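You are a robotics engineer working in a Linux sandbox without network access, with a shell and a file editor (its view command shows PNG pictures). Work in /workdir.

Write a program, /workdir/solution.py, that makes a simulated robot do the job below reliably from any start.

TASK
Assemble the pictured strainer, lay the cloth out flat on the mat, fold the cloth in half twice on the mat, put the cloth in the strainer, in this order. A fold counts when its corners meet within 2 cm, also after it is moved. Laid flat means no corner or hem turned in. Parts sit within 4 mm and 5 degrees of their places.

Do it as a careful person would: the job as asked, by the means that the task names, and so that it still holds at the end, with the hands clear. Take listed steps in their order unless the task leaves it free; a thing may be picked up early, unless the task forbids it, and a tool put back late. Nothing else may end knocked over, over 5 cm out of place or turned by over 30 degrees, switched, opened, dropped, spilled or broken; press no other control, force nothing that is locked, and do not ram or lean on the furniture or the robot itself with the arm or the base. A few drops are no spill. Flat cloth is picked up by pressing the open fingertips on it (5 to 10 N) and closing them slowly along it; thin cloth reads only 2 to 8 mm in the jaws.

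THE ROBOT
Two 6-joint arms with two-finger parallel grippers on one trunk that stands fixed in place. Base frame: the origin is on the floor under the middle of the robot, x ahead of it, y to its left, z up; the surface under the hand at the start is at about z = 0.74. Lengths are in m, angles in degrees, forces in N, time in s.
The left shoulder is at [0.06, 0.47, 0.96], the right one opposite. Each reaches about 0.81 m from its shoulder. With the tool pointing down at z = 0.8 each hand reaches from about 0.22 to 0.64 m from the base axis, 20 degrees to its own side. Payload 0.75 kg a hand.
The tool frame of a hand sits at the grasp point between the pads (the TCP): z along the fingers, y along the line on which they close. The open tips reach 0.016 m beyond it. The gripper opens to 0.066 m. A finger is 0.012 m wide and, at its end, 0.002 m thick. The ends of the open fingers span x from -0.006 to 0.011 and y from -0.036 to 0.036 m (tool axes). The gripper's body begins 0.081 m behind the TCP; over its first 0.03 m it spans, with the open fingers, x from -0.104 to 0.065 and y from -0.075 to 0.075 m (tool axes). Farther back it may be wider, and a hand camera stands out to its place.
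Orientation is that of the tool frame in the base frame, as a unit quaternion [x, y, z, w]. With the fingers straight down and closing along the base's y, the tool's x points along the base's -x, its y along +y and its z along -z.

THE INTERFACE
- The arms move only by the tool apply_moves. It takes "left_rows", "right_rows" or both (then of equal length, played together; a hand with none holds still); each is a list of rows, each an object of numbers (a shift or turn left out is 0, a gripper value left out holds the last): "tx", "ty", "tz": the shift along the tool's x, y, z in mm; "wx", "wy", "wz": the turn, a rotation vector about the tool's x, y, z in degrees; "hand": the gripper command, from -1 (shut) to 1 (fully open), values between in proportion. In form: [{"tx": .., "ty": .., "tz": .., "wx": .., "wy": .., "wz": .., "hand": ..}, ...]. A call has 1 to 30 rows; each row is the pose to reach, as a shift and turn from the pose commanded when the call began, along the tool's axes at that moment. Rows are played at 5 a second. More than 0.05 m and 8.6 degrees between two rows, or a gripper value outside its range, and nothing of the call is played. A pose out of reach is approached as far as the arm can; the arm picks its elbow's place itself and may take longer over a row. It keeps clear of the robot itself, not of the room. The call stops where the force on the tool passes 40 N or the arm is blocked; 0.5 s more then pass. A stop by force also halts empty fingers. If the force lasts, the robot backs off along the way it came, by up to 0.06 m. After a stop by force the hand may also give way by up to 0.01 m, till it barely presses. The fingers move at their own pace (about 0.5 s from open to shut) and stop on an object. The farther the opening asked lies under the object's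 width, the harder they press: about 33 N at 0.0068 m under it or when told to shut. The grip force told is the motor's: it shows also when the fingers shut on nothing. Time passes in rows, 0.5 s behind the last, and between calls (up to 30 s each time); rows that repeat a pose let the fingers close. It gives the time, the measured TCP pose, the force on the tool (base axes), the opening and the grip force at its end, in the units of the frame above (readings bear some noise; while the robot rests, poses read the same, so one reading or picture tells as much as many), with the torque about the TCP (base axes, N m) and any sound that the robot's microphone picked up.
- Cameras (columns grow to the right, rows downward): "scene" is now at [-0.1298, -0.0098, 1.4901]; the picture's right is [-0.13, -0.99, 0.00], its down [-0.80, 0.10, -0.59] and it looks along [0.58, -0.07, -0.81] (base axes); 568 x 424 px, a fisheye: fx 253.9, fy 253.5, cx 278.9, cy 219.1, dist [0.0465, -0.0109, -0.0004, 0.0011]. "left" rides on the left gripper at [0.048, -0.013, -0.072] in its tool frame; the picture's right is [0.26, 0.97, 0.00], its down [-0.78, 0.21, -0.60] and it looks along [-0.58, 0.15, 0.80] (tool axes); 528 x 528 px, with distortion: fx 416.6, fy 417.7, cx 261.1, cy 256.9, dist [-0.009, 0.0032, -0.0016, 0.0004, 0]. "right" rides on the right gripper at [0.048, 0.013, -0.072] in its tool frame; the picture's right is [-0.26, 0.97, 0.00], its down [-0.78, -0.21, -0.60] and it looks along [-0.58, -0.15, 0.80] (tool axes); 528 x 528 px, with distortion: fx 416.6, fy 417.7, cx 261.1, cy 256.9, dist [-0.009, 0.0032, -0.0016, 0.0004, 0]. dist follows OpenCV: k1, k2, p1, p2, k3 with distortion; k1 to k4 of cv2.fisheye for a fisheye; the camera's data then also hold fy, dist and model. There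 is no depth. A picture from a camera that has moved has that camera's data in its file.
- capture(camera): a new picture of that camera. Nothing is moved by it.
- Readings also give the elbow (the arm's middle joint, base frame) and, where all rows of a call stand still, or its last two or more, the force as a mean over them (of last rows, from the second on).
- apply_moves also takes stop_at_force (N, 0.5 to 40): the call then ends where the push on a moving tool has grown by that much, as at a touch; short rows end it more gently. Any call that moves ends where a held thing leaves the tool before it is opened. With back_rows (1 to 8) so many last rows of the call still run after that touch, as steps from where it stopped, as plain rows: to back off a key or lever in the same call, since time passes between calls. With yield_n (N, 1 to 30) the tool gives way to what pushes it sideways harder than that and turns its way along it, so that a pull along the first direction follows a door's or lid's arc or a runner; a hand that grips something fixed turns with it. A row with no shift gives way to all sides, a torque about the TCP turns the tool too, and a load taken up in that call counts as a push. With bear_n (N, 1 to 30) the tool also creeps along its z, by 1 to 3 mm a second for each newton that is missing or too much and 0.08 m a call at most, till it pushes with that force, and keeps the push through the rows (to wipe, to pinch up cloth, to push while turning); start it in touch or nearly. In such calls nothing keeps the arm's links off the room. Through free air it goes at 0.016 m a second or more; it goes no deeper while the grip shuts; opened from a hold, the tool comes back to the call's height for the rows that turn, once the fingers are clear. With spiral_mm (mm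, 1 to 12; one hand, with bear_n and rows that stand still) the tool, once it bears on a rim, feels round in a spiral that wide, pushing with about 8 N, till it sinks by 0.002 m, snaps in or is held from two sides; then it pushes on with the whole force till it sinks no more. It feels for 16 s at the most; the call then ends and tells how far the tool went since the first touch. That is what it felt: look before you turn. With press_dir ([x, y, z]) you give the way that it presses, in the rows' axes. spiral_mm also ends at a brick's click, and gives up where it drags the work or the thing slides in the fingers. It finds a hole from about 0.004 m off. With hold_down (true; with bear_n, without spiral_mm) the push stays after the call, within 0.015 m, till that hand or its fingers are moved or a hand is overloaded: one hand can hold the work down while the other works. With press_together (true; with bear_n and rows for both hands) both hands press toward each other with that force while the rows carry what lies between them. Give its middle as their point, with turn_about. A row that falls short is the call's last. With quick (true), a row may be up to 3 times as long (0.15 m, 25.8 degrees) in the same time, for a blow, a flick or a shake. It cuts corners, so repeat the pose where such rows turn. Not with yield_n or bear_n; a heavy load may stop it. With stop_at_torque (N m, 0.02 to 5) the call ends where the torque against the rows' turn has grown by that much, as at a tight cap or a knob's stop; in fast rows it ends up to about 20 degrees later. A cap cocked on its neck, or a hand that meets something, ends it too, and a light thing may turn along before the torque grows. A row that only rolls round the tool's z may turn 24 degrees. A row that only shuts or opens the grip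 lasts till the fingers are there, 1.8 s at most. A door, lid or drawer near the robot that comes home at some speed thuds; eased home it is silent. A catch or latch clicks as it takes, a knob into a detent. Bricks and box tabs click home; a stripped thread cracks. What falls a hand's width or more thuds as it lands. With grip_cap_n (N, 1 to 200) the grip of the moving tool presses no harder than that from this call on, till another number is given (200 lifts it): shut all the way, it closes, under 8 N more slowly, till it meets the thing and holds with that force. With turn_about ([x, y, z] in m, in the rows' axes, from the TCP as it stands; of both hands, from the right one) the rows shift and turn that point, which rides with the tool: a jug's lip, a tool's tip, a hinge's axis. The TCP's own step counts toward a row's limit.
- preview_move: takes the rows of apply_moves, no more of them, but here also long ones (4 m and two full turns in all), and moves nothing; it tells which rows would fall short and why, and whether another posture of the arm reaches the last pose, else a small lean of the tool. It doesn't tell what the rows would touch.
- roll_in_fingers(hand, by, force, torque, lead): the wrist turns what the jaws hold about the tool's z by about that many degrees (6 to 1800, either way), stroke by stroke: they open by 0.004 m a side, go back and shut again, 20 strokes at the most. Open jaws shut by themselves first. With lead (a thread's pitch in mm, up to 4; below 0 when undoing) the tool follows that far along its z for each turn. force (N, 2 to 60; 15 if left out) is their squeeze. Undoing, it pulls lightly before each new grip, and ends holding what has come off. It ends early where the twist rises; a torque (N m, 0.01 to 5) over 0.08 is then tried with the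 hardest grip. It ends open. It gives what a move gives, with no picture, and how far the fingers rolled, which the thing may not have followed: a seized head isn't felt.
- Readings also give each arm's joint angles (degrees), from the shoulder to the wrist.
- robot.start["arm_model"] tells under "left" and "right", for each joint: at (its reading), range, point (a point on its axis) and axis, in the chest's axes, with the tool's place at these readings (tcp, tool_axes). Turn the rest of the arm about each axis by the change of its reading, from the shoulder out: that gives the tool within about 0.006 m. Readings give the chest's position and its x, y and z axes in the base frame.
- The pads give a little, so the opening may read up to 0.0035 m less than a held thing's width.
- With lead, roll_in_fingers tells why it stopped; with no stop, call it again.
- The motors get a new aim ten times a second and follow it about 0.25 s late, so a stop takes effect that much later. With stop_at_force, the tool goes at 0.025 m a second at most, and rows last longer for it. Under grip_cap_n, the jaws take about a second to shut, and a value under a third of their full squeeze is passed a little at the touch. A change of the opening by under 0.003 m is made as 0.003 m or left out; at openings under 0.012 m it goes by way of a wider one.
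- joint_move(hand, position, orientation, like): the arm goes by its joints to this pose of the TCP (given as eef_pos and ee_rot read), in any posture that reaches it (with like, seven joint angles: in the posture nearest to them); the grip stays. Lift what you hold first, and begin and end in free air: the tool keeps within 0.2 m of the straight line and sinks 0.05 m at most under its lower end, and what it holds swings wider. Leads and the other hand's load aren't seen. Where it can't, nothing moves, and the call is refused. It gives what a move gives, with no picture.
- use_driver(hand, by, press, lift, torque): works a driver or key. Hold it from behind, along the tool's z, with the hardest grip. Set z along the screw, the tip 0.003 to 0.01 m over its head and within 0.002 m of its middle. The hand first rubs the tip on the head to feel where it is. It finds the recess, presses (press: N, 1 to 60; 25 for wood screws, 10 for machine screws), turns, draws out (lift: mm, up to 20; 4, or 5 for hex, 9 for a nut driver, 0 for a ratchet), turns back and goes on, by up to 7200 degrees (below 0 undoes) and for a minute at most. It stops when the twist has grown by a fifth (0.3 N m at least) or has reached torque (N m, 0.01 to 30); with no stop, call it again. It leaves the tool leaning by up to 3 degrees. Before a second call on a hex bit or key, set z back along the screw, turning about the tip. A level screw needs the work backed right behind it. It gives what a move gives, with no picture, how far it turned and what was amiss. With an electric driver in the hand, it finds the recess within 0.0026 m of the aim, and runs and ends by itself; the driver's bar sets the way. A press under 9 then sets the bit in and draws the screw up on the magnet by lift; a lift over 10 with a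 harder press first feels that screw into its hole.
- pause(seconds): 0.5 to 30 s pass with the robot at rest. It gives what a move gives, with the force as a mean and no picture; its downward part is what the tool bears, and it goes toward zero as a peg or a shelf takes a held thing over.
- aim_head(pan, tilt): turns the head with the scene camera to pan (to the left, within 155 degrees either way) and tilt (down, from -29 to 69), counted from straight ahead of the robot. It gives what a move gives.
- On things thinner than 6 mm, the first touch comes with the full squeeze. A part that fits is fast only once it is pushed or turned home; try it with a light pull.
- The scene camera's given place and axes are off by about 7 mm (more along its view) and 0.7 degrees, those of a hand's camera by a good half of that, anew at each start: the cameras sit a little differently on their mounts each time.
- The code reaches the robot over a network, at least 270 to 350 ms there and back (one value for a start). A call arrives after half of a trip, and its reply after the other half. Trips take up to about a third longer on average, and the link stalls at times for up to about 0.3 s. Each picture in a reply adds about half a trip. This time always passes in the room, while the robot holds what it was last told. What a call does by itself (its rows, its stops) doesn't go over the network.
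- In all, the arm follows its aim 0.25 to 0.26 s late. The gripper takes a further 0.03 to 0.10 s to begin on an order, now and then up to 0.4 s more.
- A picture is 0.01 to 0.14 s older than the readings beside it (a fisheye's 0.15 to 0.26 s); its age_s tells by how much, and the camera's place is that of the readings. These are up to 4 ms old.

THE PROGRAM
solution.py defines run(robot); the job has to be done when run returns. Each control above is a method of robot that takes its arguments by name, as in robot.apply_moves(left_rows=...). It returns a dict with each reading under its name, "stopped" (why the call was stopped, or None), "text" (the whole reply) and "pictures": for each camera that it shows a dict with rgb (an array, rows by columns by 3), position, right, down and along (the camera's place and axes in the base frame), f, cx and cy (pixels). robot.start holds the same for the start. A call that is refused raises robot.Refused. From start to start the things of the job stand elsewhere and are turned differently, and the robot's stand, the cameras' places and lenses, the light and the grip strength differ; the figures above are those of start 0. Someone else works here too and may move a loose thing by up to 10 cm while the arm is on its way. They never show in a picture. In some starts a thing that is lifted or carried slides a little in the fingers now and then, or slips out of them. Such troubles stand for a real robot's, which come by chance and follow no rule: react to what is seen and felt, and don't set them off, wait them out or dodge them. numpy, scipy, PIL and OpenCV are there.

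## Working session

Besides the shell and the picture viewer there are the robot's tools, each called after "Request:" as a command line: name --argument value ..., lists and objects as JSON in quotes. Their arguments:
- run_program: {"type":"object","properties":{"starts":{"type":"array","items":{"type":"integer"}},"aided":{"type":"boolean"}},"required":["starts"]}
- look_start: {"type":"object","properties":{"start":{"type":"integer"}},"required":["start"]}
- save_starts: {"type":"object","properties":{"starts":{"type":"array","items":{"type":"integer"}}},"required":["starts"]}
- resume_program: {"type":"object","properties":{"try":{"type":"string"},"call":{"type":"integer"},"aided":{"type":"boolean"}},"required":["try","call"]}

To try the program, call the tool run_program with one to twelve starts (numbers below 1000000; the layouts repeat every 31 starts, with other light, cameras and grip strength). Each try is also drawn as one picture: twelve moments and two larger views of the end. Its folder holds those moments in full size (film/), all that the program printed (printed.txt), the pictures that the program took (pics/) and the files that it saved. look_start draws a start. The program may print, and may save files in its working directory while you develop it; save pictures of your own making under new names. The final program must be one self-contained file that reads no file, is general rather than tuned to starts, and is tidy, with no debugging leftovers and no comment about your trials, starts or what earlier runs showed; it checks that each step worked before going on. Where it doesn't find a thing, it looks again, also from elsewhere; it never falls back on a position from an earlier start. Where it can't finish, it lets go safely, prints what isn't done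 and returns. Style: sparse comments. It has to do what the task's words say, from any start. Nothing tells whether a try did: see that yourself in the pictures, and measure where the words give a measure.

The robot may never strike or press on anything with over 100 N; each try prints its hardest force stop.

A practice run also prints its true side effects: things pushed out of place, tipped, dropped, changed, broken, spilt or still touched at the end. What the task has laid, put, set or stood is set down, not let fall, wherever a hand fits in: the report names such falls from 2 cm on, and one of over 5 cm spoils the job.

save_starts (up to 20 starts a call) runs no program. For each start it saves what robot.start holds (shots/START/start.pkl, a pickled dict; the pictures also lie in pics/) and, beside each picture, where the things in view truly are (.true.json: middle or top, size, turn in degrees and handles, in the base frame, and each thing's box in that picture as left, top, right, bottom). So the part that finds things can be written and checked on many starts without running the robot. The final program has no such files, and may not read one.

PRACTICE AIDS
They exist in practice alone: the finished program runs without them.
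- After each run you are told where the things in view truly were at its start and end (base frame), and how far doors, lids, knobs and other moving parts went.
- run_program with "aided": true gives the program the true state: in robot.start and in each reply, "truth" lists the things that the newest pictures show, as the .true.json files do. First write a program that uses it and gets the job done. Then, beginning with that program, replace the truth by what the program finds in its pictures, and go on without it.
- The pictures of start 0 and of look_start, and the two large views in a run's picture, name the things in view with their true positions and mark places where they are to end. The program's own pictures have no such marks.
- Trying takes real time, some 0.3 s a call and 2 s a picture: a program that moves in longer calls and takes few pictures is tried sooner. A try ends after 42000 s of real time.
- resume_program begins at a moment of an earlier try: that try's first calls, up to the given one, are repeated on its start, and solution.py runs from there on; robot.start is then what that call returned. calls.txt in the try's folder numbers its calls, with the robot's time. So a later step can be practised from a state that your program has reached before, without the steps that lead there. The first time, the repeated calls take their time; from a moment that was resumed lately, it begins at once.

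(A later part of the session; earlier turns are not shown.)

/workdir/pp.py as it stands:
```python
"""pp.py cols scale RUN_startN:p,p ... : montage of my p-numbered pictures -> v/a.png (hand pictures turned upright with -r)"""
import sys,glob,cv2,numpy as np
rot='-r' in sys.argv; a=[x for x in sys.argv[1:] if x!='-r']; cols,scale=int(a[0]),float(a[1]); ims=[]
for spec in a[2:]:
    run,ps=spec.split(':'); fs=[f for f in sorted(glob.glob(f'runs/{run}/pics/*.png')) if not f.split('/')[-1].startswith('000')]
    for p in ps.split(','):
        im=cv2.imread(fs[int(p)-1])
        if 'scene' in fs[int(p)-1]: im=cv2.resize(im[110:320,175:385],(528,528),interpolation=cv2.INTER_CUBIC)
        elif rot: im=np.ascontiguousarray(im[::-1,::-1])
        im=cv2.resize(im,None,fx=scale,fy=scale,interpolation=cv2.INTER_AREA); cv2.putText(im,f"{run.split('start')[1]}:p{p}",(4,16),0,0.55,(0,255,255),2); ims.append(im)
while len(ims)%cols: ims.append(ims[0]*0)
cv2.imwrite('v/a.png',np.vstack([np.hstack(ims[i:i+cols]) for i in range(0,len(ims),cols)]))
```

```bash
cd /workdir && for r in 059 060; do echo == $r; python3 an60.py $r; python3 an62.py $r; done 2>&1 | cut -c1-230
```

```text
== 059
059_start93 H -12 quad3 [40. 30.] quad2 [  47. -111.]
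   both      fb [33. 23.] ft [35. 22.] ht [-232.   26.] hb [-235.   20.] z [ 2.  3. 18. 17.] h-f [-268.    0.] 270
   over      fb [33. 24.] ft [35. 23.] ht [15. 15.] hb [12. 11.] z [ 2.  2. 30. 30.] h-f [-20. -10.] 37
   laid      fb [37. 28.] ft [39. 27.] ht [20. 29.] hb [18. 24.] z [ 2.  2. 30. 30.] h-f [-19.  -1.] 34
   opened    fb [36. 28.] ft [38. 27.] ht [19. 22.] hb [19. 20.] z [ 2.  2. 33. 32.] h-f [-18.  -6.] 36
   released  fb [38. 29.] ft [40. 26.] ht [25. 36.] hb [25. 31.] z [ 1.  1. 13. 16.] h-f [-15.   6.] 22
   seen      fb [38. 29.] ft [40. 26.] ht [25. 36.] hb [25. 31.] z [ 1.  1. 13. 16.] h-f [-15.   6.] 22
   seen      fb [39. 28.] ft [42. 26.] ht [28. 35.] hb [23. 34.] z [ 1.  1. 11. 14.] h-f [-15.   7.] 24
059_start94 H -35 quad3 [24. 35.] quad2 [  22. -112.]
   both      fb [38. 14.] ft [26. 12.] ht [-231.   -1.] hb [-217.   16.] z [ 1. 20. 25. 20.] h-f [-256.   -5.] 271
   over      fb [32. 21.] ft [20. 18.] ht [22. 14.] hb [ 6. 10.] z [ 1. 18. 16. 27.] h-f [-12.  -7.] 38
   laid      fb [33. 21.] ft [21. 21.] ht [21. 16.] hb [ 8. 11.] z [ 1. 16. 14. 27.] h-f [-13.  -8.] 38
   opened    fb [33. 23.] ft [21. 22.] ht [21. 15.] hb [ 9. 13.] z [ 1. 14. 12. 27.] h-f [-11.  -8.] 35
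   released  fb [33. 22.] ft [22. 21.] ht [27. 14.] hb [11. 17.] z [ 1. 11.  4. 16.] h-f [-8. -6.] 26
   seen      fb [33. 22.] ft [22. 21.] ht [27. 14.] hb [11. 17.] z [ 1. 11.  4. 16.] h-f [-8. -6.] 26
   seen      fb [31. 23.] ft [20. 24.] ht [30. 12.] hb [15. 31.] z [1. 8. 3. 7.] h-f [-3. -2.] 25
059_start95 H -27 quad3 [64. 31.] quad2 [  -7. -106.]
   both      fb [37. 20.] ft [37. 16.] ht [-227.   23.] hb [-234.   21.] z [ 1. 12. 28. 24.] h-f [-268.    4.] 271
   over      fb [32. 24.] ft [29. 19.] ht [10. 18.] hb [22. 10.] z [ 1. 18. 29. 35.] h-f [-14.  -7.] 38
   laid      fb [30. 26.] ft [30. 23.] ht [11. 28.] hb [24. 22.] z [ 1. 14. 28. 33.] h-f [-13.   0.] 32
   opened    fb [29. 26.] ft [31. 23.] ht [ 8. 29.] hb [26. 27.] z [ 1. 11. 25. 26.] h-f [-13.   3.] 32
   released  fb [30. 26.] ft [31. 24.] ht [11. 35.] hb [27. 32.] z [ 1.  9.  6. 14.] h-f [-12.   8.] 23
   seen      fb [30. 26.] ft [31. 24.] ht [11. 35.] hb [27. 32.] z [ 1.  9.  6. 14.] h-f [-12.   8.] 23
   seen      fb [29. 27.] ft [31. 27.] ht [15. 36.] hb [25. 34.] z [1. 8. 1. 9.] h-f [-10.   8.] 19
059_start99 H -14 quad3 [43. 31.] quad2 [  43. -109.]
   both      fb [33. 20.] ft [34. 18.] ht [-231.   12.] hb [-234.   24.] z [ 3. 14. 25. 19.] h-f [-266.   -1.] 267
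   over      fb [36. 22.] ft [37. 18.] ht [14. 14.] hb [25.  8.] z [ 2. 13. 26. 33.] h-f [-17.  -9.] 35
   laid      fb [38. 27.] ft [39. 23.] ht [17. 22.] hb [28. 23.] z [ 3. 14. 26. 26.] h-f [-16.  -3.] 31
   opened    fb [37. 27.] ft [39. 25.] ht [19. 23.] hb [29. 20.] z [ 3. 11. 20. 24.] h-f [-14.  -5.] 25
   released  fb [38. 28.] ft [40. 27.] ht [28. 30.] hb [33. 25.] z [3. 5. 7. 8.] h-f [-8. -0.] 11
   seen      fb [38. 28.] ft [40. 27.] ht [28. 30.] hb [33. 25.] z [3. 5. 7. 8.] h-f [-8. -0.] 11
   seen      fb [39. 29.] ft [41. 28.] ht [30. 32.] hb [34. 28.] z [1. 3. 5. 6.] h-f [-8.  1.] 10
059_start100 H -14 quad3 [44. 29.] quad2 [  45. -111.]
   both      fb [31. 14.] ft [33.  8.] ht [-230.   21.] hb [-235.   17.] z [11. 16. 26. 19.] h-f [-265.    8.] 268
   over      fb [33. 16.] ft [34. 13.] ht [13. 15.] hb [23.  5.] z [11. 15. 27. 24.] h-f [-15.  -5.] 25
   laid      fb [33. 16.] ft [35. 14.] ht [15. 20.] hb [26. 11.] z [11. 14. 28. 24.] h-f [-14.   1.] 25
   opened    fb [32. 16.] ft [34. 15.] ht [15. 21.] hb [26. 12.] z [10. 12. 23. 19.] h-f [-13.   1.] 22
   released  fb [33. 17.] ft [34. 17.] ht [18. 25.] hb [26. 13.] z [10. 11. 12. 15.] h-f [-12.   2.] 18
   seen      fb [33. 17.] ft [34. 17.] ht [18. 25.] hb [26. 13.] z [10. 11. 12. 15.] h-f [-12.   2.] 18
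   seen      fb [34. 19.] ft [37. 18.] ht [20. 25.] hb [27. 16.] z [ 7.  9.  9. 12.] h-f [-12.   2.] 17
059_start101 H -13 quad3 [42. 29.] quad2 [  47. -111.]
   both      fb [33. 24.] ft [34. 19.] ht [-233.   20.] hb [-236.   21.] z [ 1. 11. 26. 19.] h-f [-268.   -1.] 269
   over      fb [32. 23.] ft [33. 20.] ht [18. 14.] hb [24.  5.] z [ 2. 11. 28. 36.] h-f [-12. -12.] 39
   laid      fb [33. 24.] ft [33. 21.] ht [20. 19.] hb [29. 12.] z [ 2. 10. 27. 33.] h-f [-9. -7.] 33
   opened    fb [33. 24.] ft [33. 21.] ht [24. 20.] hb [30. 17.] z [ 2. 10. 19. 26.] h-f [-6. -4.] 25
   released  fb [32. 24.] ft [33. 23.] ht [28. 23.] hb [32. 22.] z [ 1.  4.  5. 10.] h-f [-3. -1.] 9
   seen      fb [32. 24.] ft [33. 23.] ht [28. 23.] hb [32. 22.] z [ 1.  4.  5. 10.] h-f [-3. -1.] 9
   seen      fb [32. 26.] ft [33. 24.] ht [28. 26.] hb [31. 23.] z [1. 3. 4. 9.] h-f [-3. -1.] 8
059_start103 H -13 quad3 [44. 30.] quad2 [  49. -110.]
   both      fb [35. 17.] ft [33. 17.] ht [-228.   20.] hb [-231.   22.] z [ 5.  7. 25. 21.] h-f [-263.    4.] 266
   over      fb [34. 22.] ft [32. 20.] ht [ 9. 12.] hb [16.  8.] z [ 4.  6. 26. 28.] h-f [-20. -11.] 34
   laid      fb [38. 40.] ft [37. 39.] ht [17. 27.] hb [24. 26.] z [ 5.  7. 27. 28.] h-f [-17. -13.] 33
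   opened    fb [38. 39.] ft [36. 38.] ht [17. 29.] hb [24. 24.] z [ 5.  6. 24. 27.] h-f [-17. -12.] 30
   released  fb [38. 39.] ft [38. 38.] ht [24. 35.] hb [26. 30.] z [ 3.  4. 10. 14.] h-f [-13.  -6.] 18
   seen      fb [38. 39.] ft [38. 38.] ht [24. 35.] hb [26. 30.] z [ 3.  4. 10. 14.] h-f [-13.  -6.] 18
   seen      fb [40. 39.] ft [40. 37.] ht [25. 35.] hb [27. 31.] z [ 3.  5.  8. 12.] h-f [-14.  -5.] 18
059_start105 H -30 quad3 [52. 27.] quad2 [   3. -113.]
   both      fb [36. 13.] ft [38. 14.] ht [-222.   20.] hb [-229.   17.] z [ 8. 11. 27. 22.] h-f [-263.    5.] 267
   over      fb [39. 13.] ft [40. 14.] ht [ 8. 14.] hb [19.  9.] z [ 8. 11. 24. 25.] h-f [-26.  -2.] 34
   laid      fb [39. 13.] ft [40. 15.] ht [ 8. 21.] hb [20. 14.] z [ 8. 10. 25. 27.] h-f [-25.   4.] 35
   opened    fb [39. 13.] ft [40. 14.] ht [12. 22.] hb [24. 13.] z [ 8. 10. 21. 24.] h-f [-22.   4.] 31
   released  fb [38. 14.] ft [40. 15.] ht [16. 25.] hb [25. 17.] z [ 6.  9.  3. 15.] h-f [-19.   6.] 27
   seen      fb [38. 14.] ft [40. 15.] ht [16. 25.] hb [25. 17.] z [ 6.  9.  3. 15.] h-f [-19.   6.] 27
   seen      fb [39. 15.] ft [41. 16.] ht [16. 25.] hb [24. 21.] z [ 5.  7.  1. 10.] h-f [-20.   8.] 27
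059_start107 H -27 quad3 [48. 30.] quad2 [  -1. -112.]
   both      fb [33. 19.] ft [29. 13.] ht [-232.   20.] hb [-234.   21.] z [ 3. 14. 29. 22.] h-f [-264.    4.] 267
   over      fb [33. 21.] ft [30. 15.] ht [20. 16.] hb [24. 10.] z [ 3. 14. 27. 31.] h-f [-10.  -5.] 31
   laid      fb [30. 38.] ft [27. 31.] ht [19. 33.] hb [24. 33.] z [ 3. 14. 26. 25.] h-f [-7. -1.] 26
   opened    fb [32. 37.] ft [28. 31.] ht [23. 32.] hb [28. 31.] z [ 3. 14. 19. 22.] h-f [-4. -2.] 20
   released  fb [30. 37.] ft [27. 31.] ht [23. 36.] hb [28. 36.] z [ 1. 13. 12. 15.] h-f [-3.  2.] 14
   seen      fb [30. 37.] ft [27. 31.] ht [23. 36.] hb [28. 36.] z [ 1. 13. 12. 15.] h-f [-3.  2.] 14
   seen      fb [28. 41.] ft [26. 41.] ht [22. 42.] hb [26. 41.] z [1. 7. 7. 9.] h-f [-4.  0.] 9
059_start108 H -21 quad3 [40. 33.] quad2 [  39. -113.]
   both      fb [38. 22.] ft [36. 20.] ht [-228.   27.] hb [-225.   22.] z [ 1. 11. 32. 23.] h-f [-263.    4.] 267
   over      fb [43. 21.] ft [42. 20.] ht [11. 19.] hb [17.  7.] z [ 1. 10. 33. 31.] h-f [-28.  -8.] 44
   laid      fb [43. 23.] ft [41. 22.] ht [13. 33.] hb [20. 21.] z [ 1. 10. 32. 30.] h-f [-25.   4.] 44
   opened    fb [43. 22.] ft [41. 21.] ht [18. 33.] hb [22. 17.] z [ 1. 10. 29. 36.] h-f [-22.   4.] 40
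   released  fb [42. 22.] ft [41. 23.] ht [23. 39.] hb [22. 34.] z [ 1.  5.  2. 17.] h-f [-19.  14.] 28
   seen      fb [42. 22.] ft [41. 23.] ht [23. 39.] hb [22. 34.] z [ 1.  5.  2. 17.] h-f [-19.  14.] 28
   seen      fb [41. 23.] ft [41. 23.] ht [22. 41.] hb [18. 39.] z [ 1.  6.  3. 12.] h-f [-21.  17.] 30
059_start93
   seen     along [  6.   9.  -5. -10.] out [-2. -5.  4.  3.] z [ 1.  1. 11. 13.] 24 [66.0, 66.0]
       folded? 2 0.2698 [138. 141. 137. 142.] 0.0064
   pushed   along [  6.  10.  -6. -10.] out [-2. -5.  5.  3.] z [ 4.  6. 12. 15.] 22 [45.0, 66.0]
   clamped  along [ 4.  8. -6. -8.] out [-2. -5.  5.  3.] z [19. 23. 22. 23.] 18 [4.0, 66.0]
       bite left [[26, 4, -22], [36, -4, -10], [34, -6, -9], [29, 4, -17]]
   laid     along [ 0.  8. -4. -4.] out [ 4.  1.  0. -5.] z [80. 91. 96. 93.] 16 [66.0, 4.0]
   opened   along [-4.  9. -1. -3.] out [ 7.  1. -2. -6.] z [74. 84. 94. 90.] 22 [66.0, 15.8]
   seen     along [-0.  9. -3. -6.] out [ 0. -0.  3. -3.] z [62. 71. 83. 81.] 21 [66.0, 66.0]
       folded? 2 0.2665 [137. 146. 142. 130.] 0.005
059_start94
   seen     along [  8.  -2.   4. -10.] out [ -1.   2. -12.  12.] z [1. 9. 3. 7.] 27 [66.1, 65.9]
       folded? 2 0.2712 [142. 139. 139. 140.] 0.0073
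   pushed   along [ 5. -2.  4. -7.] out [ -1.   2. -12.  10.] z [-1. 12.  3. 11.] 25 [44.8, 65.9]
   clamped  along [ 2. -3.  1. -1.] out [ -1.   4. -14.  11.] z [16. 15. 21. 17.] 25 [4.1, 65.9]
       bite left [[22, 4, -10], [27, 2, -5], [9, 0, -12], [34, 1, -7]]
   laid     along [-2. -5.  6. -0.] out [  2.   5. -12.   5.] z [85. 88. 76. 91.] 23 [66.1, 4.0]
   opened   along [-4. -4.  7.  0.] out [ 4.  1. -8.  4.] z [86. 88. 66. 90.] 27 [66.1, 15.8]
   seen     along [-2. -3.  6. -2.] out [  8.   3. -14.   4.] z [59. 72. 59. 73.] 24 [66.1, 66.1]
       folded? 2 0.2527 [125. 137. 136. 140.] 0.0113
059_start99
   seen     along [ 3.  5. -5. -3.] out [ 0. -1.  2. -2.] z [1. 3. 5. 7.] 10 [65.5, 66.0]
       folded? 2 0.2648 [138. 142. 134. 138.] 0.0028
   pushed   along [ 2.  4. -4. -2.] out [ 0. -1.  2. -2.] z [6. 9. 7. 9.] 9 [44.9, 66.0]
   clamped  along [ 2.  4. -4. -2.] out [ 0. -2.  3. -1.] z [21. 25. 21. 24.] 9 [4.0, 66.0]
       bite left [[34, 0, -17], [38, 1, -13], [34, 2, -22], [36, 4, -18]]
   laid     along [-1.  3. -3.  1.] out [ 4.  3. -2. -5.] z [80. 89. 92. 91.] 14 [66.0, 3.9]
   opened   along [-8.  6.  1.  2.] out [ 7. -0. -2. -5.] z [72. 81. 86. 86.] 21 [66.0, 16.3]
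   seen     along [-6.  6. -0.  1.] out [ 5.  0. -1. -4.] z [65. 76. 82. 82.] 20 [66.0, 66.0]
       folded? 2 0.2741 [131. 138. 145. 144.] 0.0136
059_start100
   seen     along [ 5.  7. -8. -4.] out [-1. -2.  6. -3.] z [ 8.  9. 10. 13.] 17 [65.9, 65.9]
       folded? 2 0.2689 [141. 141. 136. 140.] 0.0082
   pushed   along [ 4.  8. -8. -4.] out [-2. -2.  6. -2.] z [11. 13. 12. 15.] 17 [45.4, 65.9]
   clamped  along [ 4.  6. -7. -3.] out [-1. -2.  6. -2.] z [20. 24. 16. 22.] 18 [4.0, 65.9]
       bite left [[28, 1, -22], [29, 2, -17], [28, -3, -12], [36, -1, -6]]
   laid     along [ 3.  5. -8.  0.] out [ 3.  2.  1. -6.] z [85. 87. 92. 87.] 13 [65.9, 4.0]
   opened   along [ 2.  6. -7. -1.] out [ 1.  0.  2. -3.] z [86. 88. 92. 86.] 13 [65.9, 15.8]
   seen     along [ 4.  6. -6. -4.] out [ 0.  0.  4. -5.] z [62. 64. 66. 67.] 12 [65.9, 65.5]
       folded? 2 0.2518 [124. 148. 147. 128.] 0.0081
059_start101
   seen     along [ 1.  1. -2. -0.] out [ 1. -0.  0. -0.] z [ 1.  3.  5. 10.] 9 [65.9, 65.9]
       folded? 2 0.2715 [139. 142. 140. 137.] 0.0036
   pushed   along [ 0.  2. -1. -1.] out [ 0.  0. -0. -0.] z [ 4.  6.  7. 13.] 9 [45.0, 65.9]
   clamped  along [ 3.  3. -0. -6.] out [ 1.  1.  0. -2.] z [14. 19. 19. 30.] 18 [4.0, 65.9]
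       bite left [[29, -9, -16], [31, 9, -15], [31, 5, -17], [31, 3, -15]]
   laid     along [-1.  2. -2.  1.] out [ 6.  4. -3. -6.] z [90. 93. 96. 94.] 12 [65.9, 4.0]
   opened   along [-0.  2. -2.  0.] out [ 3.  1.  1. -6.] z [85. 88. 89. 91.] 10 [65.9, 15.8]
   seen     along [ 1.  2. -2. -1.] out [ 1.  0.  1. -2.] z [59. 61. 63. 68.] 10 [65.9, 65.5]
       folded? 2 0.2403 [126. 146. 143. 128.] 0.026
059_start103
   seen     along [ 7.  7. -8. -6.] out [ 3.  1. -0. -4.] z [ 3.  5.  8. 12.] 18 [66.0, 65.4]
       folded? 2 0.2757 [143. 143. 139. 137.] 0.0039
   pushed   along [ 7.  7. -8. -6.] out [ 3.  1.  0. -4.] z [ 5.  7.  8. 12.] 16 [45.3, 65.4]
   clamped  along [ 6.  6. -7. -6.] out [ 2.  1.  0. -4.] z [17. 19. 16. 21.] 14 [3.6, 65.4]
       bite left [[31, -3, -10], [35, 0, -7], [35, 6, -20], [36, 7, -19]]
   laid     along [ 3.  5. -6. -1.] out [ 6.  4. -1. -8.] z [96. 95. 94. 93.] 14 [65.7, 3.9]
   opened   along [ 4.  6. -6. -4.] out [ 5.  3. -1. -7.] z [96. 96. 94. 94.] 13 [65.7, 15.9]
   seen     along [ 4.  6. -6. -5.] out [ 7.  4. -3. -8.] z [61. 62. 65. 70.] 20 [65.7, 65.7]
       folded? 2 0.2836 [138. 143. 139. 147.] 0.0192
059_start105
   seen     along [ 10.  10. -14.  -6.] out [-5. -3.  5.  3.] z [ 5.  8.  1. 11.] 26 [66.1, 65.8]
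       folded? 2 0.2663 [137. 136. 136. 148.] 0.0146
   pushed   along [  8.  10. -12.  -6.] out [-5. -4.  6.  3.] z [10. 14.  2. 11.] 27 [44.8, 65.8]
   clamped  along [ 6.  8. -9. -5.] out [-6. -5.  7.  4.] z [21. 25. 10. 19.] 25 [3.5, 65.8]
       bite left [[31, -4, -4], [34, 1, 5], [23, -1, -19], [22, 2, -15]]
   laid     along [ -3.  12. -10.   1.] out [ 6. -2. -1. -2.] z [74. 86. 90. 91.] 21 [66.1, 3.8]
   opened   along [-5. 12. -8.  0.] out [ 4. -4.  3. -3.] z [70. 78. 88. 90.] 24 [66.1, 16.4]
   seen     along [-4. 12. -8. -0.] out [ 0. -3.  4. -2.] z [60. 72. 76. 78.] 22 [66.1, 66.1]
       folded? 2 0.2668 [136. 147. 145. 132.] 0.0101
059_start107
   seen     along [ 3.  1. -2. -2.] out [-1. -2.  2.  1.] z [1. 8. 7. 9.] 9 [66.0, 66.0]
       folded? 2 0.2704 [140. 143. 139. 136.] 0.0041
   pushed   along [ 2.  1. -2. -1.] out [-0. -2.  1.  0.] z [ 3. 12. 11. 13.] 10 [45.0, 66.0]
   clamped  along [ 2.  1. -2. -1.] out [-1. -1.  1.  1.] z [19. 24. 23. 26.] 7 [3.9, 66.0]
       bite left [[31, 0, -16], [29, 0, -19], [29, 5, -17], [31, -2, -19]]
   laid     along [-1.  1. -2.  2.] out [ 6. -1. -1. -4.] z [86. 91. 93. 91.] 10 [65.8, 3.9]
   opened   along [-1.  1. -2.  2.] out [ 7. -1. -1. -6.] z [83. 87. 89. 87.] 13 [65.8, 15.6]
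   seen     along [-1.  1. -0.  1.] out [ 6.  2. -1. -6.] z [61. 65. 65. 67.] 12 [65.8, 66.0]
       folded? 2 0.2706 [139. 140. 138. 140.] 0.0046
== 060
060_start124 H -16 quad3 [42. 27.] quad2 [  39. -112.]
   both      fb [30. 20.] ft [32. 18.] ht [-230.   22.] hb [-235.   19.] z [ 2.  8. 29. 23.] h-f [-263.    1.] 267
   over      fb [33. 19.] ft [35. 16.] ht [ 6. 20.] hb [19. 16.] z [ 1.  1. 31. 28.] h-f [-22.   0.] 41
   laid      fb [34. 20.] ft [36. 18.] ht [ 7. 25.] hb [20. 20.] z [ 1.  2. 29. 26.] h-f [-22.   3.] 40
   opened    fb [34. 19.] ft [37. 17.] ht [14. 27.] hb [25. 21.] z [ 1.  1. 22. 19.] h-f [-16.   6.] 32
   released  fb [34. 20.] ft [37. 16.] ht [17. 31.] hb [26. 24.] z [1. 2. 1. 8.] h-f [-14.  10.] 25
   seen      fb [34. 20.] ft [37. 16.] ht [17. 31.] hb [26. 24.] z [1. 2. 1. 8.] h-f [-14.  10.] 25
   seen      fb [37. 18.] ft [40. 16.] ht [20. 32.] hb [30. 25.] z [1. 2. 1. 7.] h-f [-14.  12.] 25
060_start126 H -29 quad3 [50. 33.] quad2 [  -3. -103.]
   both      fb [31. 22.] ft [29. 17.] ht [-236.   14.] hb [-241.    6.] z [ 1. 15. 26. 25.] h-f [-269.   -9.] 273
   over      fb [31. 29.] ft [30. 28.] ht [14. 16.] hb [23.  7.] z [ 1.  8. 27. 32.] h-f [-12. -17.] 38
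   laid      fb [28. 32.] ft [28. 32.] ht [12. 22.] hb [24. 14.] z [ 1.  8. 29. 30.] h-f [-10. -13.] 33
   opened    fb [28. 31.] ft [27. 30.] ht [15. 23.] hb [24. 17.] z [ 1.  9. 19. 21.] h-f [ -8. -10.] 24
   released  fb [29. 31.] ft [28. 31.] ht [24. 41.] hb [33. 37.] z [ 1.  4. 10. 10.] h-f [0. 8.] 14
   seen      fb [29. 31.] ft [28. 31.] ht [24. 41.] hb [33. 37.] z [ 1.  4. 10. 10.] h-f [0. 8.] 14
   seen      fb [25. 31.] ft [25. 32.] ht [21. 43.] hb [32. 40.] z [1. 3. 8. 9.] h-f [ 1. 10.] 14
060_start127 H -13 quad3 [36. 27.] quad2 [  35. -114.]
   both      fb [25. 17.] ft [27. 17.] ht [-230.    1.] hb [-243.   19.] z [ 6. 12. 14. 17.] h-f [-262.   -7.] 270
   over      fb [34. 16.] ft [36. 16.] ht [15.  0.] hb [29.  6.] z [ 6. 11. 13. 34.] h-f [-13. -13.] 30
   laid      fb [34. 16.] ft [36. 18.] ht [16.  3.] hb [33. 15.] z [ 7. 11. 12. 27.] h-f [-10.  -9.] 25
   opened    fb [34. 17.] ft [36. 17.] ht [21.  6.] hb [37. 15.] z [ 5.  7.  4. 22.] h-f [-6. -6.] 25
   released  fb [35. 18.] ft [37. 19.] ht [22.  8.] hb [39. 20.] z [ 3.  5.  4. 12.] h-f [-5. -4.] 22
   seen      fb [35. 18.] ft [37. 19.] ht [22.  8.] hb [39. 20.] z [ 3.  5.  4. 12.] h-f [-5. -4.] 22
   seen      fb [35. 20.] ft [37. 21.] ht [22. 11.] hb [39. 23.] z [ 3.  5.  4. 10.] h-f [-5. -3.] 21
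060_start128 H -30 quad3 [49. 22.] quad2 [   4. -109.]
   both      fb [31. 14.] ft [34. 16.] ht [-226.    9.] hb [-234.    9.] z [ 3.  6. 20. 19.] h-f [-262.   -6.] 267
   over      fb [33. 10.] ft [34. 12.] ht [20. 13.] hb [33.  5.] z [ 3.  6. 20. 29.] h-f [-7. -2.] 26
   laid      fb [33. 11.] ft [34. 12.] ht [19. 14.] hb [34.  9.] z [ 4.  6. 20. 22.] h-f [-7.  1.] 21
   opened    fb [33. 11.] ft [34. 12.] ht [18. 18.] hb [34. 12.] z [ 3.  6.  8. 17.] h-f [-8.  4.] 19
   released  fb [33. 12.] ft [35. 13.] ht [27. 23.] hb [33. 16.] z [2. 4. 1. 8.] h-f [-4.  7.] 13
   seen      fb [33. 12.] ft [35. 13.] ht [27. 23.] hb [33. 16.] z [2. 4. 1. 8.] h-f [-4.  7.] 13
   seen      fb [31. 12.] ft [33. 13.] ht [26. 28.] hb [31. 21.] z [2. 3. 1. 5.] h-f [-3. 12.] 16
060_start129 H -13 quad3 [35. 28.] quad2 [  34. -111.]
   both      fb [27. 20.] ft [23. 11.] ht [-240.   19.] hb [-239.   19.] z [ 6. 17. 28. 19.] h-f [-264.    3.] 268
   over      fb [35. 16.] ft [30. 10.] ht [21. 16.] hb [25.  8.] z [ 7. 15. 26. 33.] h-f [-9. -1.] 28
   laid      fb [34. 20.] ft [29. 12.] ht [24. 20.] hb [29. 14.] z [ 6. 17. 29. 33.] h-f [-5.  1.] 28
   opened    fb [34. 20.] ft [30. 15.] ht [27. 20.] hb [32. 17.] z [ 6. 13. 27. 28.] h-f [-2.  2.] 22
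   released  fb [34. 20.] ft [31. 17.] ht [30. 25.] hb [32. 23.] z [ 6.  9. 11. 15.] h-f [-1.  6.] 9
   seen      fb [34. 20.] ft [31. 17.] ht [30. 25.] hb [32. 23.] z [ 6.  9. 11. 15.] h-f [-1.  6.] 9
   seen      fb [33. 21.] ft [30. 20.] ht [30. 28.] hb [30. 27.] z [ 5.  7.  8. 11.] h-f [-2.  7.] 8
060_start130 H -15 quad3 [37. 27.] quad2 [  33. -113.]
   both      fb [32. 16.] ft [23. 14.] ht [-236.   18.] hb [-223.    5.] z [ 1. 13. 30. 14.] h-f [-257.   -4.] 269
   over      fb [46.  8.] ft [37.  9.] ht [19. 23.] hb [16.  4.] z [ 1. 14. 29. 19.] h-f [-24.   5.] 41
   laid      fb [47.  8.] ft [39.  8.] ht [18. 23.] hb [16.  5.] z [ 1. 14. 29. 19.] h-f [-26.   7.] 42
   opened    fb [47.  6.] ft [39.  7.] ht [26. 20.] hb [19.  3.] z [ 1. 13. 24. 21.] h-f [-21.   5.] 34
   released  fb [48.  7.] ft [40.  8.] ht [29. 22.] hb [20.  8.] z [ 1. 12.  5. 13.] h-f [-20.   8.] 30
   seen      fb [48.  7.] ft [40.  8.] ht [29. 22.] hb [20.  8.] z [ 1. 12.  5. 13.] h-f [-20.   8.] 30
   seen      fb [47.  6.] ft [41.  8.] ht [31. 24.] hb [17. 10.] z [1. 9. 1. 9.] h-f [-20.  10.] 31
060_start132 H -14 quad3 [36. 26.] quad2 [  37. -110.]
   both      fb [28. 19.] ft [24. 17.] ht [-241.   15.] hb [-241.   13.] z [ 1.  4. 27. 24.] h-f [-267.   -4.] 271
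   over      fb [39. 16.] ft [35. 15.] ht [20. 19.] hb [27. 12.] z [ 2.  5. 28. 27.] h-f [-13.  -0.] 32
   laid      fb [39. 16.] ft [35. 15.] ht [21. 20.] hb [27. 18.] z [ 2.  5. 28. 24.] h-f [-13.   3.] 31
   opened    fb [39. 15.] ft [35. 14.] ht [25. 22.] hb [30. 18.] z [ 2.  4. 22. 20.] h-f [-9.  5.] 25
   released  fb [41. 16.] ft [36. 15.] ht [28. 26.] hb [32. 20.] z [1. 3. 6. 8.] h-f [-8.  8.] 17
   seen      fb [41. 16.] ft [36. 15.] ht [28. 26.] hb [32. 20.] z [1. 3. 6. 8.] h-f [-8.  8.] 17
   seen      fb [42. 16.] ft [38. 15.] ht [31. 28.] hb [34. 22.] z [1. 3. 5. 5.] h-f [-8.  9.] 16
060_start133 H -22 quad3 [44. 23.] quad2 [  36. -118.]
   both      fb [34. 10.] ft [33. 10.] ht [-227.   22.] hb [-236.   17.] z [ 1. 11. 26. 23.] h-f [-265.    9.] 271
   over      fb [48.  6.] ft [47.  5.] ht [20. 13.] hb [13.  1.] z [ 1. 11. 32. 38.] h-f [-31.   2.] 51
   laid      fb [49. 10.] ft [49.  9.] ht [21. 22.] hb [29. 10.] z [ 1. 10. 32. 38.] h-f [-24.   7.] 44
   opened    fb [49.  8.] ft [50.  9.] ht [25. 23.] hb [33. 10.] z [ 1.  7. 28. 31.] h-f [-20.   8.] 39
   released  fb [50.  9.] ft [50.  8.] ht [28. 32.] hb [32. 19.] z [ 1.  3.  9. 24.] h-f [-21.  17.] 33
   seen      fb [50.  9.] ft [50.  8.] ht [28. 32.] hb [32. 19.] z [ 1.  3.  9. 24.] h-f [-21.  17.] 33
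   seen      fb [49.  9.] ft [50.  8.] ht [29. 34.] hb [37. 24.] z [1. 3. 7. 8.] h-f [-17.  20.] 33
060_start136 H -26 quad3 [53. 28.] quad2 [ -26. -117.]
   both      fb [22. 12.] ft [1. 8.] ht [-262.  -14.] hb [-247.    4.] z [ 8. 18. 31. 16.] h-f [-266.  -15.] 285
   over      fb [28. 16.] ft [9. 9.] ht [57. -6.] hb [9. 7.] z [ 1. 13.  8. 19.] h-f [ 15. -12.] 51
   laid      fb [27. 16.] ft [8. 8.] ht [55. -5.] hb [8. 7.] z [ 1. 12.  1. 18.] h-f [ 14. -11.] 51
   opened    fb [27. 16.] ft [ 6. 16.] ht [55. -6.] hb [14.  9.] z [ 2. 13.  1. 34.] h-f [ 18. -15.] 54
   released  fb [27. 15.] ft [ 6. 17.] ht [55. -6.] hb [16. 19.] z [ 1. 10.  1. 25.] h-f [ 19. -10.] 54
   seen      fb [27. 15.] ft [ 6. 17.] ht [55. -6.] hb [16. 19.] z [ 1. 10.  1. 25.] h-f [ 19. -10.] 54
   seen      fb [26. 15.] ft [ 6. 19.] ht [55. -6.] hb [16. 24.] z [ 1.  5.  1. 19.] h-f [20. -8.] 55
060_start124
   seen     along [  5.   8. -10.  -3.] out [-4. -7. 10.  2.] z [1. 2. 1. 8.] 24 [65.7, 66.1]
       folded? 2 0.2654 [137. 136. 131. 151.] 0.0134
   pushed   along [-0.  8. -6. -2.] out [-3. -8.  8.  3.] z [ 3. 13. 10. 19.] 21 [44.8, 66.1]
   clamped  along [-10.  12.  -3.  -0.] out [ -2. -10.   8.   4.] z [11. 26. 22. 26.] 28 [4.6, 66.1]
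       bite left [[12, 3, -29], [29, -4, -13], [25, -5, -18], [19, 2, -2]]
   laid     along [-22.  15.   0.   7.] out [ 0.  4.  2. -5.] z [61. 68. 90. 92.] 42 [66.1, 3.8]
   opened   along [-19.  14.  -0.   5.] out [-2. -2.  4.  0.] z [59. 70. 86. 87.] 36 [66.1, 16.0]
   seen     along [-18.  15.  -1.   3.] out [-4. -7.  8.  4.] z [59. 59. 62. 67.] 33 [66.1, 66.1]
       folded? 2 0.2639 [139. 145. 140. 132.] 0.0134
   patted   along [-17.  15.  -2.   3.] out [-5. -6.  8.  4.] z [59. 58. 58. 58.] 32 [66.1, 0.0]
   seen     along [-18.  16.  -1.   3.] out [-5. -6.  7.  4.] z [59. 59. 61. 65.] 33 [66.1, 65.7]
       folded? 2 0.2663 [136. 146. 140. 134.] 0.0123
060_start126
   seen     along [-2. -2. -2.  6.] out [-6. -4.  7.  3.] z [1. 3. 7. 9.] 13 [65.9, 65.5]
       folded? 2 0.2785 [132. 142. 155. 145.] 0.014
   pushed   along [-1. -2. -2.  6.] out [-6. -4.  6.  4.] z [ 1.  3.  6. 14.] 17 [44.7, 65.5]
   clamped  along [-6. -6.  2.  8.] out [-3. -2.  2.  3.] z [11. 12.  1. 34.] 33 [3.8, 65.5]
       bite left [[33, -7, -28], [32, 17, -4], [28, 3, -4], [27, 4, -4]]
   laid     along [-11.  -9.   5.  15.] out [ 0. -2.  8. -7.] z [82. 82. 78. 93.] 29 [65.5, 3.8]
   opened   along [-12.  -8.   3.  17.] out [-2. -3.  7. -3.] z [76. 77. 66. 85.] 30 [65.5, 15.8]
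   seen     along [-13. -10.   8.  16.] out [ 0.  0.  1. -1.] z [59. 61. 59. 73.] 31 [65.5, 65.5]
       folded? 2 0.2616 [135. 136. 146. 141.] 0.0168
   patted   along [-14. -11.  10.  16.] out [ 2.  2. -3. -0.] z [58. 59. 58. 60.] 29 [65.5, 0.0]
   seen     along [-14. -11.   9.  16.] out [ 2.  2. -4.  1.] z [59. 60. 59. 61.] 30 [65.5, 65.7]
       folded? 2 0.2521 [118. 139. 148. 141.] 0.0092
060_start127
   seen     along [  2.   4. -10.   6.] out [ 2.  2. -8.  4.] z [ 3.  5.  4. 10.] 21 [66.0, 65.6]
       folded? 2 0.2688 [141. 140. 133. 143.] 0.0055
   pushed   along [  1.   4. -10.   6.] out [ 1.  3. -9.  5.] z [ 4.  6.  5. 12.] 22 [45.4, 65.6]
   clamped  along [  2.   6. -10.   2.] out [ 1.  2. -8.  6.] z [12. 15. 14. 26.] 21 [3.8, 65.6]
       bite left [[36, -3, -18], [31, 8, -11], [32, 7, -15], [22, 0, -2]]
   laid     along [-3.  3. -7.  8.] out [ 5.  5. -6. -4.] z [87. 85. 79. 94.] 21 [65.9, 3.8]
   opened   along [-1.  2. -7.  6.] out [ 6.  6. -6. -5.] z [86. 87. 80. 96.] 20 [65.9, 16.4]
   seen     along [ 1.  3. -8.  4.] out [ 4.  4. -8.  0.] z [61. 61. 62. 75.] 19 [65.9, 66.0]
       folded? 2 0.2631 [132. 139. 143. 136.] 0.0035
   patted   along [ 1.  3. -9.  5.] out [ 5.  3. -9.  1.] z [58. 59. 59. 61.] 17 [65.9, 0.0]
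   seen     along [ 1.  3. -9.  4.] out [ 5.  3. -9.  1.] z [60. 61. 62. 71.] 18 [65.9, 66.0]
       folded? 2 0.2671 [136. 140. 141. 137.] 0.0029
060_start128
   seen     along [-1.  1. -1.  0.] out [-7. -6. 10.  4.] z [2. 4. 2. 6.] 15 [65.7, 65.7]
       folded? 2 0.2827 [149. 139. 130. 156.] 0.0095
   pushed   along [-3.  1.  2.  1.] out [-6. -6.  8.  4.] z [4. 7. 1. 6.] 15 [44.8, 65.7]
   clamped  along [-3.  1.  5. -2.] out [-7. -7.  9.  5.] z [18. 23. 20. 29.] 18 [3.8, 65.7]
       bite left [[26, -7, -18], [31, 4, -18], [15, 1, -19], [14, 2, -13]]
   laid     along [-12.  -8.  10.  11.] out [ 5.  3. -0. -7.] z [65. 69. 91. 90.] 36 [65.7, 3.0]
   opened   along [-17.  -8.  12.  14.] out [ 0. -1.  5. -5.] z [59. 60. 72. 78.] 35 [65.7, 16.3]
   seen     along [-18. -10.  14.  14.] out [-1. -2.  5. -2.] z [59. 59. 67. 70.] 34 [65.7, 65.7]
       folded? 2 0.2535 [138. 128. 140. 140.] 0.0061
   patted   along [-20. -11.  16.  15.] out [-2. -3.  5. -1.] z [60. 58. 60. 61.] 36 [65.7, 0.0]
   seen     along [-20. -12.  16.  16.] out [-2. -2.  5. -1.] z [59. 59. 59. 61.] 36 [65.7, 65.7]
       folded? 2 0.263 [139. 129. 142. 143.] 0.0051
060_start129
   seen     along [ 2. -0. -1. -2.] out [-3. -4.  4.  4.] z [ 5.  7.  8. 11.] 9 [65.9, 65.9]
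       folded? 2 0.2716 [139. 139. 136. 147.] 0.0048
   pushed   along [ 1.  0. -0. -1.] out [-2. -4.  4.  4.] z [ 9. 10. 11. 14.] 8 [45.0, 65.9]
   clamped  along [ 2. -0. -0. -1.] out [-3. -4.  4.  4.] z [19. 21. 22. 24.] 8 [4.0, 65.9]
       bite left [[34, 0, -17], [34, -2, -17], [28, 4, -17], [27, 1, -17]]
   laid     along [-3.  1.  2. -0.] out [ 8. -0.  1. -8.] z [80. 88. 93. 96.] 23 [65.9, 4.0]
   opened   along [-2. -0.  2.  1.] out [ 6. -1.  1. -6.] z [78. 86. 91. 95.] 20 [65.9, 15.8]
   seen     along [ 2. -0.  0. -2.] out [-1. -1.  2. -1.] z [67. 75. 78. 84.] 17 [65.9, 65.5]
       folded? 2 0.2584 [134. 134. 141. 134.] 0.0114
   patted   along [-0. -0.  1.  0.] out [-0. -1.  2. -0.] z [58. 59. 60. 62.] 4 [65.9, 0.0]
   seen     along [ 0. -0.  1. -1.] out [ 0. -1.  2. -1.] z [63. 65. 67. 72.] 9 [65.9, 65.9]
       folded? 2 0.2592 [133. 137. 142. 134.] 0.0042
060_start130
   seen     along [ 14.   8.  -5. -17.] out [-3. -2. 10. -5.] z [ 1. 10.  1.  9.] 32 [65.5, 65.5]
       folded? 2 0.2689 [139. 137. 135. 150.] 0.0142
   pushed   along [ 14.   7.  -4. -17.] out [-4. -2. 10. -5.] z [ 4. 12.  1.  8.] 31 [44.5, 65.5]
   clamped  along [ 11.   8.  -5. -14.] out [-2. -2. 11. -6.] z [20. 20. 19. 10.] 27 [4.2, 65.5]
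       bite left [[21, 3, -18], [15, -3, 8], [33, -6, -3], [21, 1, -15]]
   laid     along [  3.  11.  -3. -11.] out [10. -2.  2. -9.] z [76. 78. 91. 74.] 24 [65.9, 4.0]
   opened   along [  3.  10.  -1. -12.] out [ 10.  -4.   6. -11.] z [73. 80. 88. 76.] 25 [65.9, 15.8]
   seen     along [  1.  10.  -2. -10.] out [  8.  -2.   8. -14.] z [59. 66. 72. 71.] 26 [65.9, 65.5]
       folded? 2 0.2315 [127. 110. 146. 135.] 0.0167
   patted   along [  5.   9.  -4. -10.] out [  6.  -1.   8. -14.] z [58. 59. 60. 63.] 24 [65.9, 0.0]
   seen     along [  4.   8.  -3. -10.] out [  6.  -3.   8. -12.] z [59. 65. 65. 67.] 24 [65.9, 65.9]
       folded? 2 0.2337 [122. 116. 147. 134.] 0.0155
060_start132
   seen     along [ 6.  2. -6. -2.] out [-3. -6.  7.  2.] z [1. 3. 5. 5.] 16 [65.6, 65.6]
       folded? 2 0.279 [140. 139. 139. 148.] 0.0095
   pushed   along [ 6.  2. -5. -3.] out [-4. -6.  7.  3.] z [4. 5. 5. 6.] 15 [44.8, 65.6]
   clamped  along [ 7.  2. -6. -3.] out [-4. -5.  6.  3.] z [17. 21. 21. 24.] 16 [4.0, 65.6]
       bite left [[39, -4, -9], [28, 1, -16], [30, 7, -18], [36, -5, -13]]
   laid     along [-0.  3. -4.  1.] out [ 6. -1. -1. -4.] z [80. 83. 91. 90.] 14 [65.6, 3.8]
   opened   along [-0.  2. -4.  3.] out [ 3. -1. -0. -2.] z [82. 81. 90. 85.] 10 [65.6, 15.6]
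   seen     along [ 1.  2. -5.  2.] out [ 3. -2.  3. -4.] z [59. 61. 65. 62.] 10 [65.6, 66.0]
       folded? 2 0.2323 [123. 121. 145. 132.] 0.0287
   patted   along [ 1.  2. -6.  3.] out [ 3. -2.  3. -4.] z [58. 59. 60. 62.] 11 [65.6, 0.0]
   seen     along [ 1.  1. -5.  3.] out [ 3. -2.  3. -4.] z [59. 61. 62. 62.] 10 [65.6, 65.8]
       folded? 2 0.2252 [117. 123. 148. 132.] 0.0094
060_start133
   seen     along [  9.  10. -13.  -6.] out [ -9. -10.  14.   6.] z [1. 3. 7. 9.] 33 [65.6, 65.9]
       folded? 2 0.2836 [145. 133. 138. 161.] 0.0197
   pushed   along [  6.   8. -10.  -4.] out [ -8. -12.  14.   6.] z [ 9. 12.  9. 11.] 31 [44.8, 65.9]
   clamped  along [ 5.  7. -8. -4.] out [-10. -12.  15.   6.] z [24. 26. 16. 22.] 32 [3.8, 65.9]
       bite left [[18, -3, -12], [27, -1, -5], [1, 1, -24], [3, 1, -21]]
       folded? 2 0.2404 [146. 206. 141. 118.] 0.0705
```

```bash
cd /workdir && cat pq.py; for s in 93 95 99 100 105 108; do grep -E "Z (pushed|over|laid)" runs/059_start$s/dbg.txt | head -3 | cut -c1-40 | tr '\n' ' '; echo; done; cat sv.py
```

```text
"""pq.py cols scale RUN_startN:p,p ... : like pp.py, for resumed runs (counts from the end using the log)"""
import sys,glob,cv2,re,numpy as np
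rot='-r' in sys.argv; a=[x for x in sys.argv[1:] if x!='-r']; cols,scale=int(a[0]),float(a[1]); ims=[]
for spec in a[2:]:
    run,ps=spec.split(':'); fs=sorted(glob.glob(f'runs/{run}/pics/*.png'),key=lambda f:int(f.split('/')[-1].split('_')[0]))
    total=int(re.findall(r' p(\d+)\]',open(f'runs/{run}/dbg.txt').read())[-1]); fs=fs[-total:]
    for p in ps.split(','):
        im=cv2.imread(fs[int(p)-1])
        if 'scene' in fs[int(p)-1]: im=cv2.resize(im[110:320,175:385],(528,528),interpolation=cv2.INTER_CUBIC)
        elif rot: im=np.ascontiguousarray(im[::-1,::-1])
        im=cv2.resize(im,None,fx=scale,fy=scale,interpolation=cv2.INTER_AREA); cv2.putText(im,f"{run.split('start')[1]}:p{p}",(4,16),0,0.55,(0,255,255),2); ims.append(im)
while len(ims)%cols: ims.append(ims[0]*0)
cv2.imwrite('v/a.png',np.vstack([np.hstack(ims[i:i+cols]) for i in range(0,len(ims),cols)]))
[359 679s p66] Z pushed held [2, 4, 7] f [374 708s p69] Z over held [3, 3, 0] fre [377 714s p70] Z laid held [2, 4, 0] fre 
[360 709s p65] Z pushed held [3, -14, 15 [382 746s p68] Z over held [-7, 13, -6]  [385 751s p69] Z laid held [-9, 11, -5]  
[454 890s p77] Z pushed held [-1, -12, 8 [470 920s p80] Z over held [-9, 8, -7] f [473 924s p81] Z laid held [-11, 2, 0] f 
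[541 1087s p83] Z pushed held [-2, -3, 1 [555 1114s p86] Z over held [-8, 12, 3]  [558 1118s p87] Z laid held [-9, 11, 4]  
[348 673s p70] Z pushed held [-1, -8, 19 [363 700s p73] Z over held [-7, 10, -1]  [366 705s p74] Z laid held [-7, 11, -2]  
[419 807s p69] Z pushed held [-5, -2, 23 [433 831s p72] Z over held [-2, 13, 2] f [436 836s p73] Z laid held [-2, 13, 2] f 
"""Offline access to the Sights of a run: sights(run) -> list of (pic index, views, centre, true corners)"""
import replay,pickle,numpy as np,cv2,sys,os
from pv import pics
m=replay.module()
def load(run):
    start,calls,notes=pickle.load(open(f'/workdir/runs/{run}/log.pkl','rb'))
    P=pics(run); metas=[(c,p) for call in calls if not isinstance(call[2],str) for c,p in call[2]['pictures'].items()]
    N={k['index']:k for t,n,k in notes if t=='view'}
    def raw(i):
        p=dict(metas[i-1][1]); p['rgb']=cv2.imread(P[i-1])[...,::-1].copy(); return p
    cache=f'/workdir/runs/{run}/cal.pkl'
    for t,n,k in notes:
        if t=='cal': pickle.dump((k['mat'],k['cams'],k['true_mat']),open(cache,'wb'))
    if not os.path.exists(cache):
        dbg=m.dbg; m.dbg=lambda *a:None; m.DBG['pics']=0
        rec=m.Recorder(replay.Fake('/workdir/runs/'+run)); rig=m.Rig(rec); mat=m.calibrate(rig); m.dbg=dbg
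        pickle.dump((mat,{a.name:(a.balance,a.fingers) for a in rig.arms}|{'scene':(rig.scene_balance,None)},np.array(m.truth('mat')[0]['top']) if m.truth('mat') else None),open(cache,'wb'))
    mat,cams,true_mat=pickle.load(open(cache,'rb'))
    def get(i):
        v=m.View(raw(i),*cams[metas[i-1][0]]); v.T=N[i]['T']; v.index=i; v.name=metas[i-1][0]; return v
    out=[]
    for t,n,k in notes:
        if t=='sight':
            c=m.apply(mat,np.array(k['cloth'][0]['own_corners'])-true_mat) if k['cloth'] else None
            out.append((k['views'][-1] if k['views'] else 0,k['views'],k['centre'],c))
    return mat,get,out
def mosaic(views,plan):
    best=np.zeros(plan.shape); im=np.zeros(plan.shape+(3,),np.float32)
    for v in views:
        rgb,dark,seen=plan.map(v,v.rgb,v.dark); q=seen*(dark<0.5)*(v.eye[2]-plan.z)/m.norm(plan.points-v.eye)**2
        if not best.any(): q=q*10
        im[q>best]=rgb[q>best]; best=np.maximum(best,q)
    return np.ascontiguousarray(np.uint8(np.clip(im,0,255))[...,::-1])
def draw(views,centre,c,label,half=0.22,extra=None):
    plan=m.Plan(m.at(centre,m.MAT_TOP),half,half,0.001); im=mosaic(views,plan)
    pt=lambda p:tuple(int(x) for x in np.round(plan.cell(p))[::-1])
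    if extra: extra(im,pt)
    im=np.ascontiguousarray(im[::-1,::-1]); pt2=lambda p:tuple(plan.shape[0]-1-x for x in pt(p))
    if c is not None:
        for k,p in enumerate(c): cv2.circle(im,pt2(p),3,(255,0,0),-1); cv2.putText(im,str(k),tuple(np.add(pt2(p),4)),0,0.5,(255,0,0),2)
    cv2.putText(im,label,(4,20),0,0.7,(0,0,255),2); return im
if __name__=='__main__':
    from mont import mont
    ims=[]
    for spec in sys.argv[3:]:
        run,idx=spec.split(':'); mat,get,S=load(run)
        for k in (range(len(S)) if idx=='*' else map(int,idx.split(','))):
            if k<len(S):
                i,vs,centre,c=S[k]; ims.append(draw([get(j) for j in vs],centre if c is None else (c.max(0)+c.min(0))/2,c,f'{run[4:].replace("start","s")} #{k} p{i}'))
    mont(ims,'/workdir/v/a.png',int(sys.argv[1]),float(sys.argv[2]))
```

```bash
cd /workdir && python3 pq.py 5 0.72 059_start93:67,68,69,70,71 059_start99:78,79,80,81,82 059_start105:71,72,73,74,75 059_start108:70,71,72,73,74
```

```text
(no output)
```

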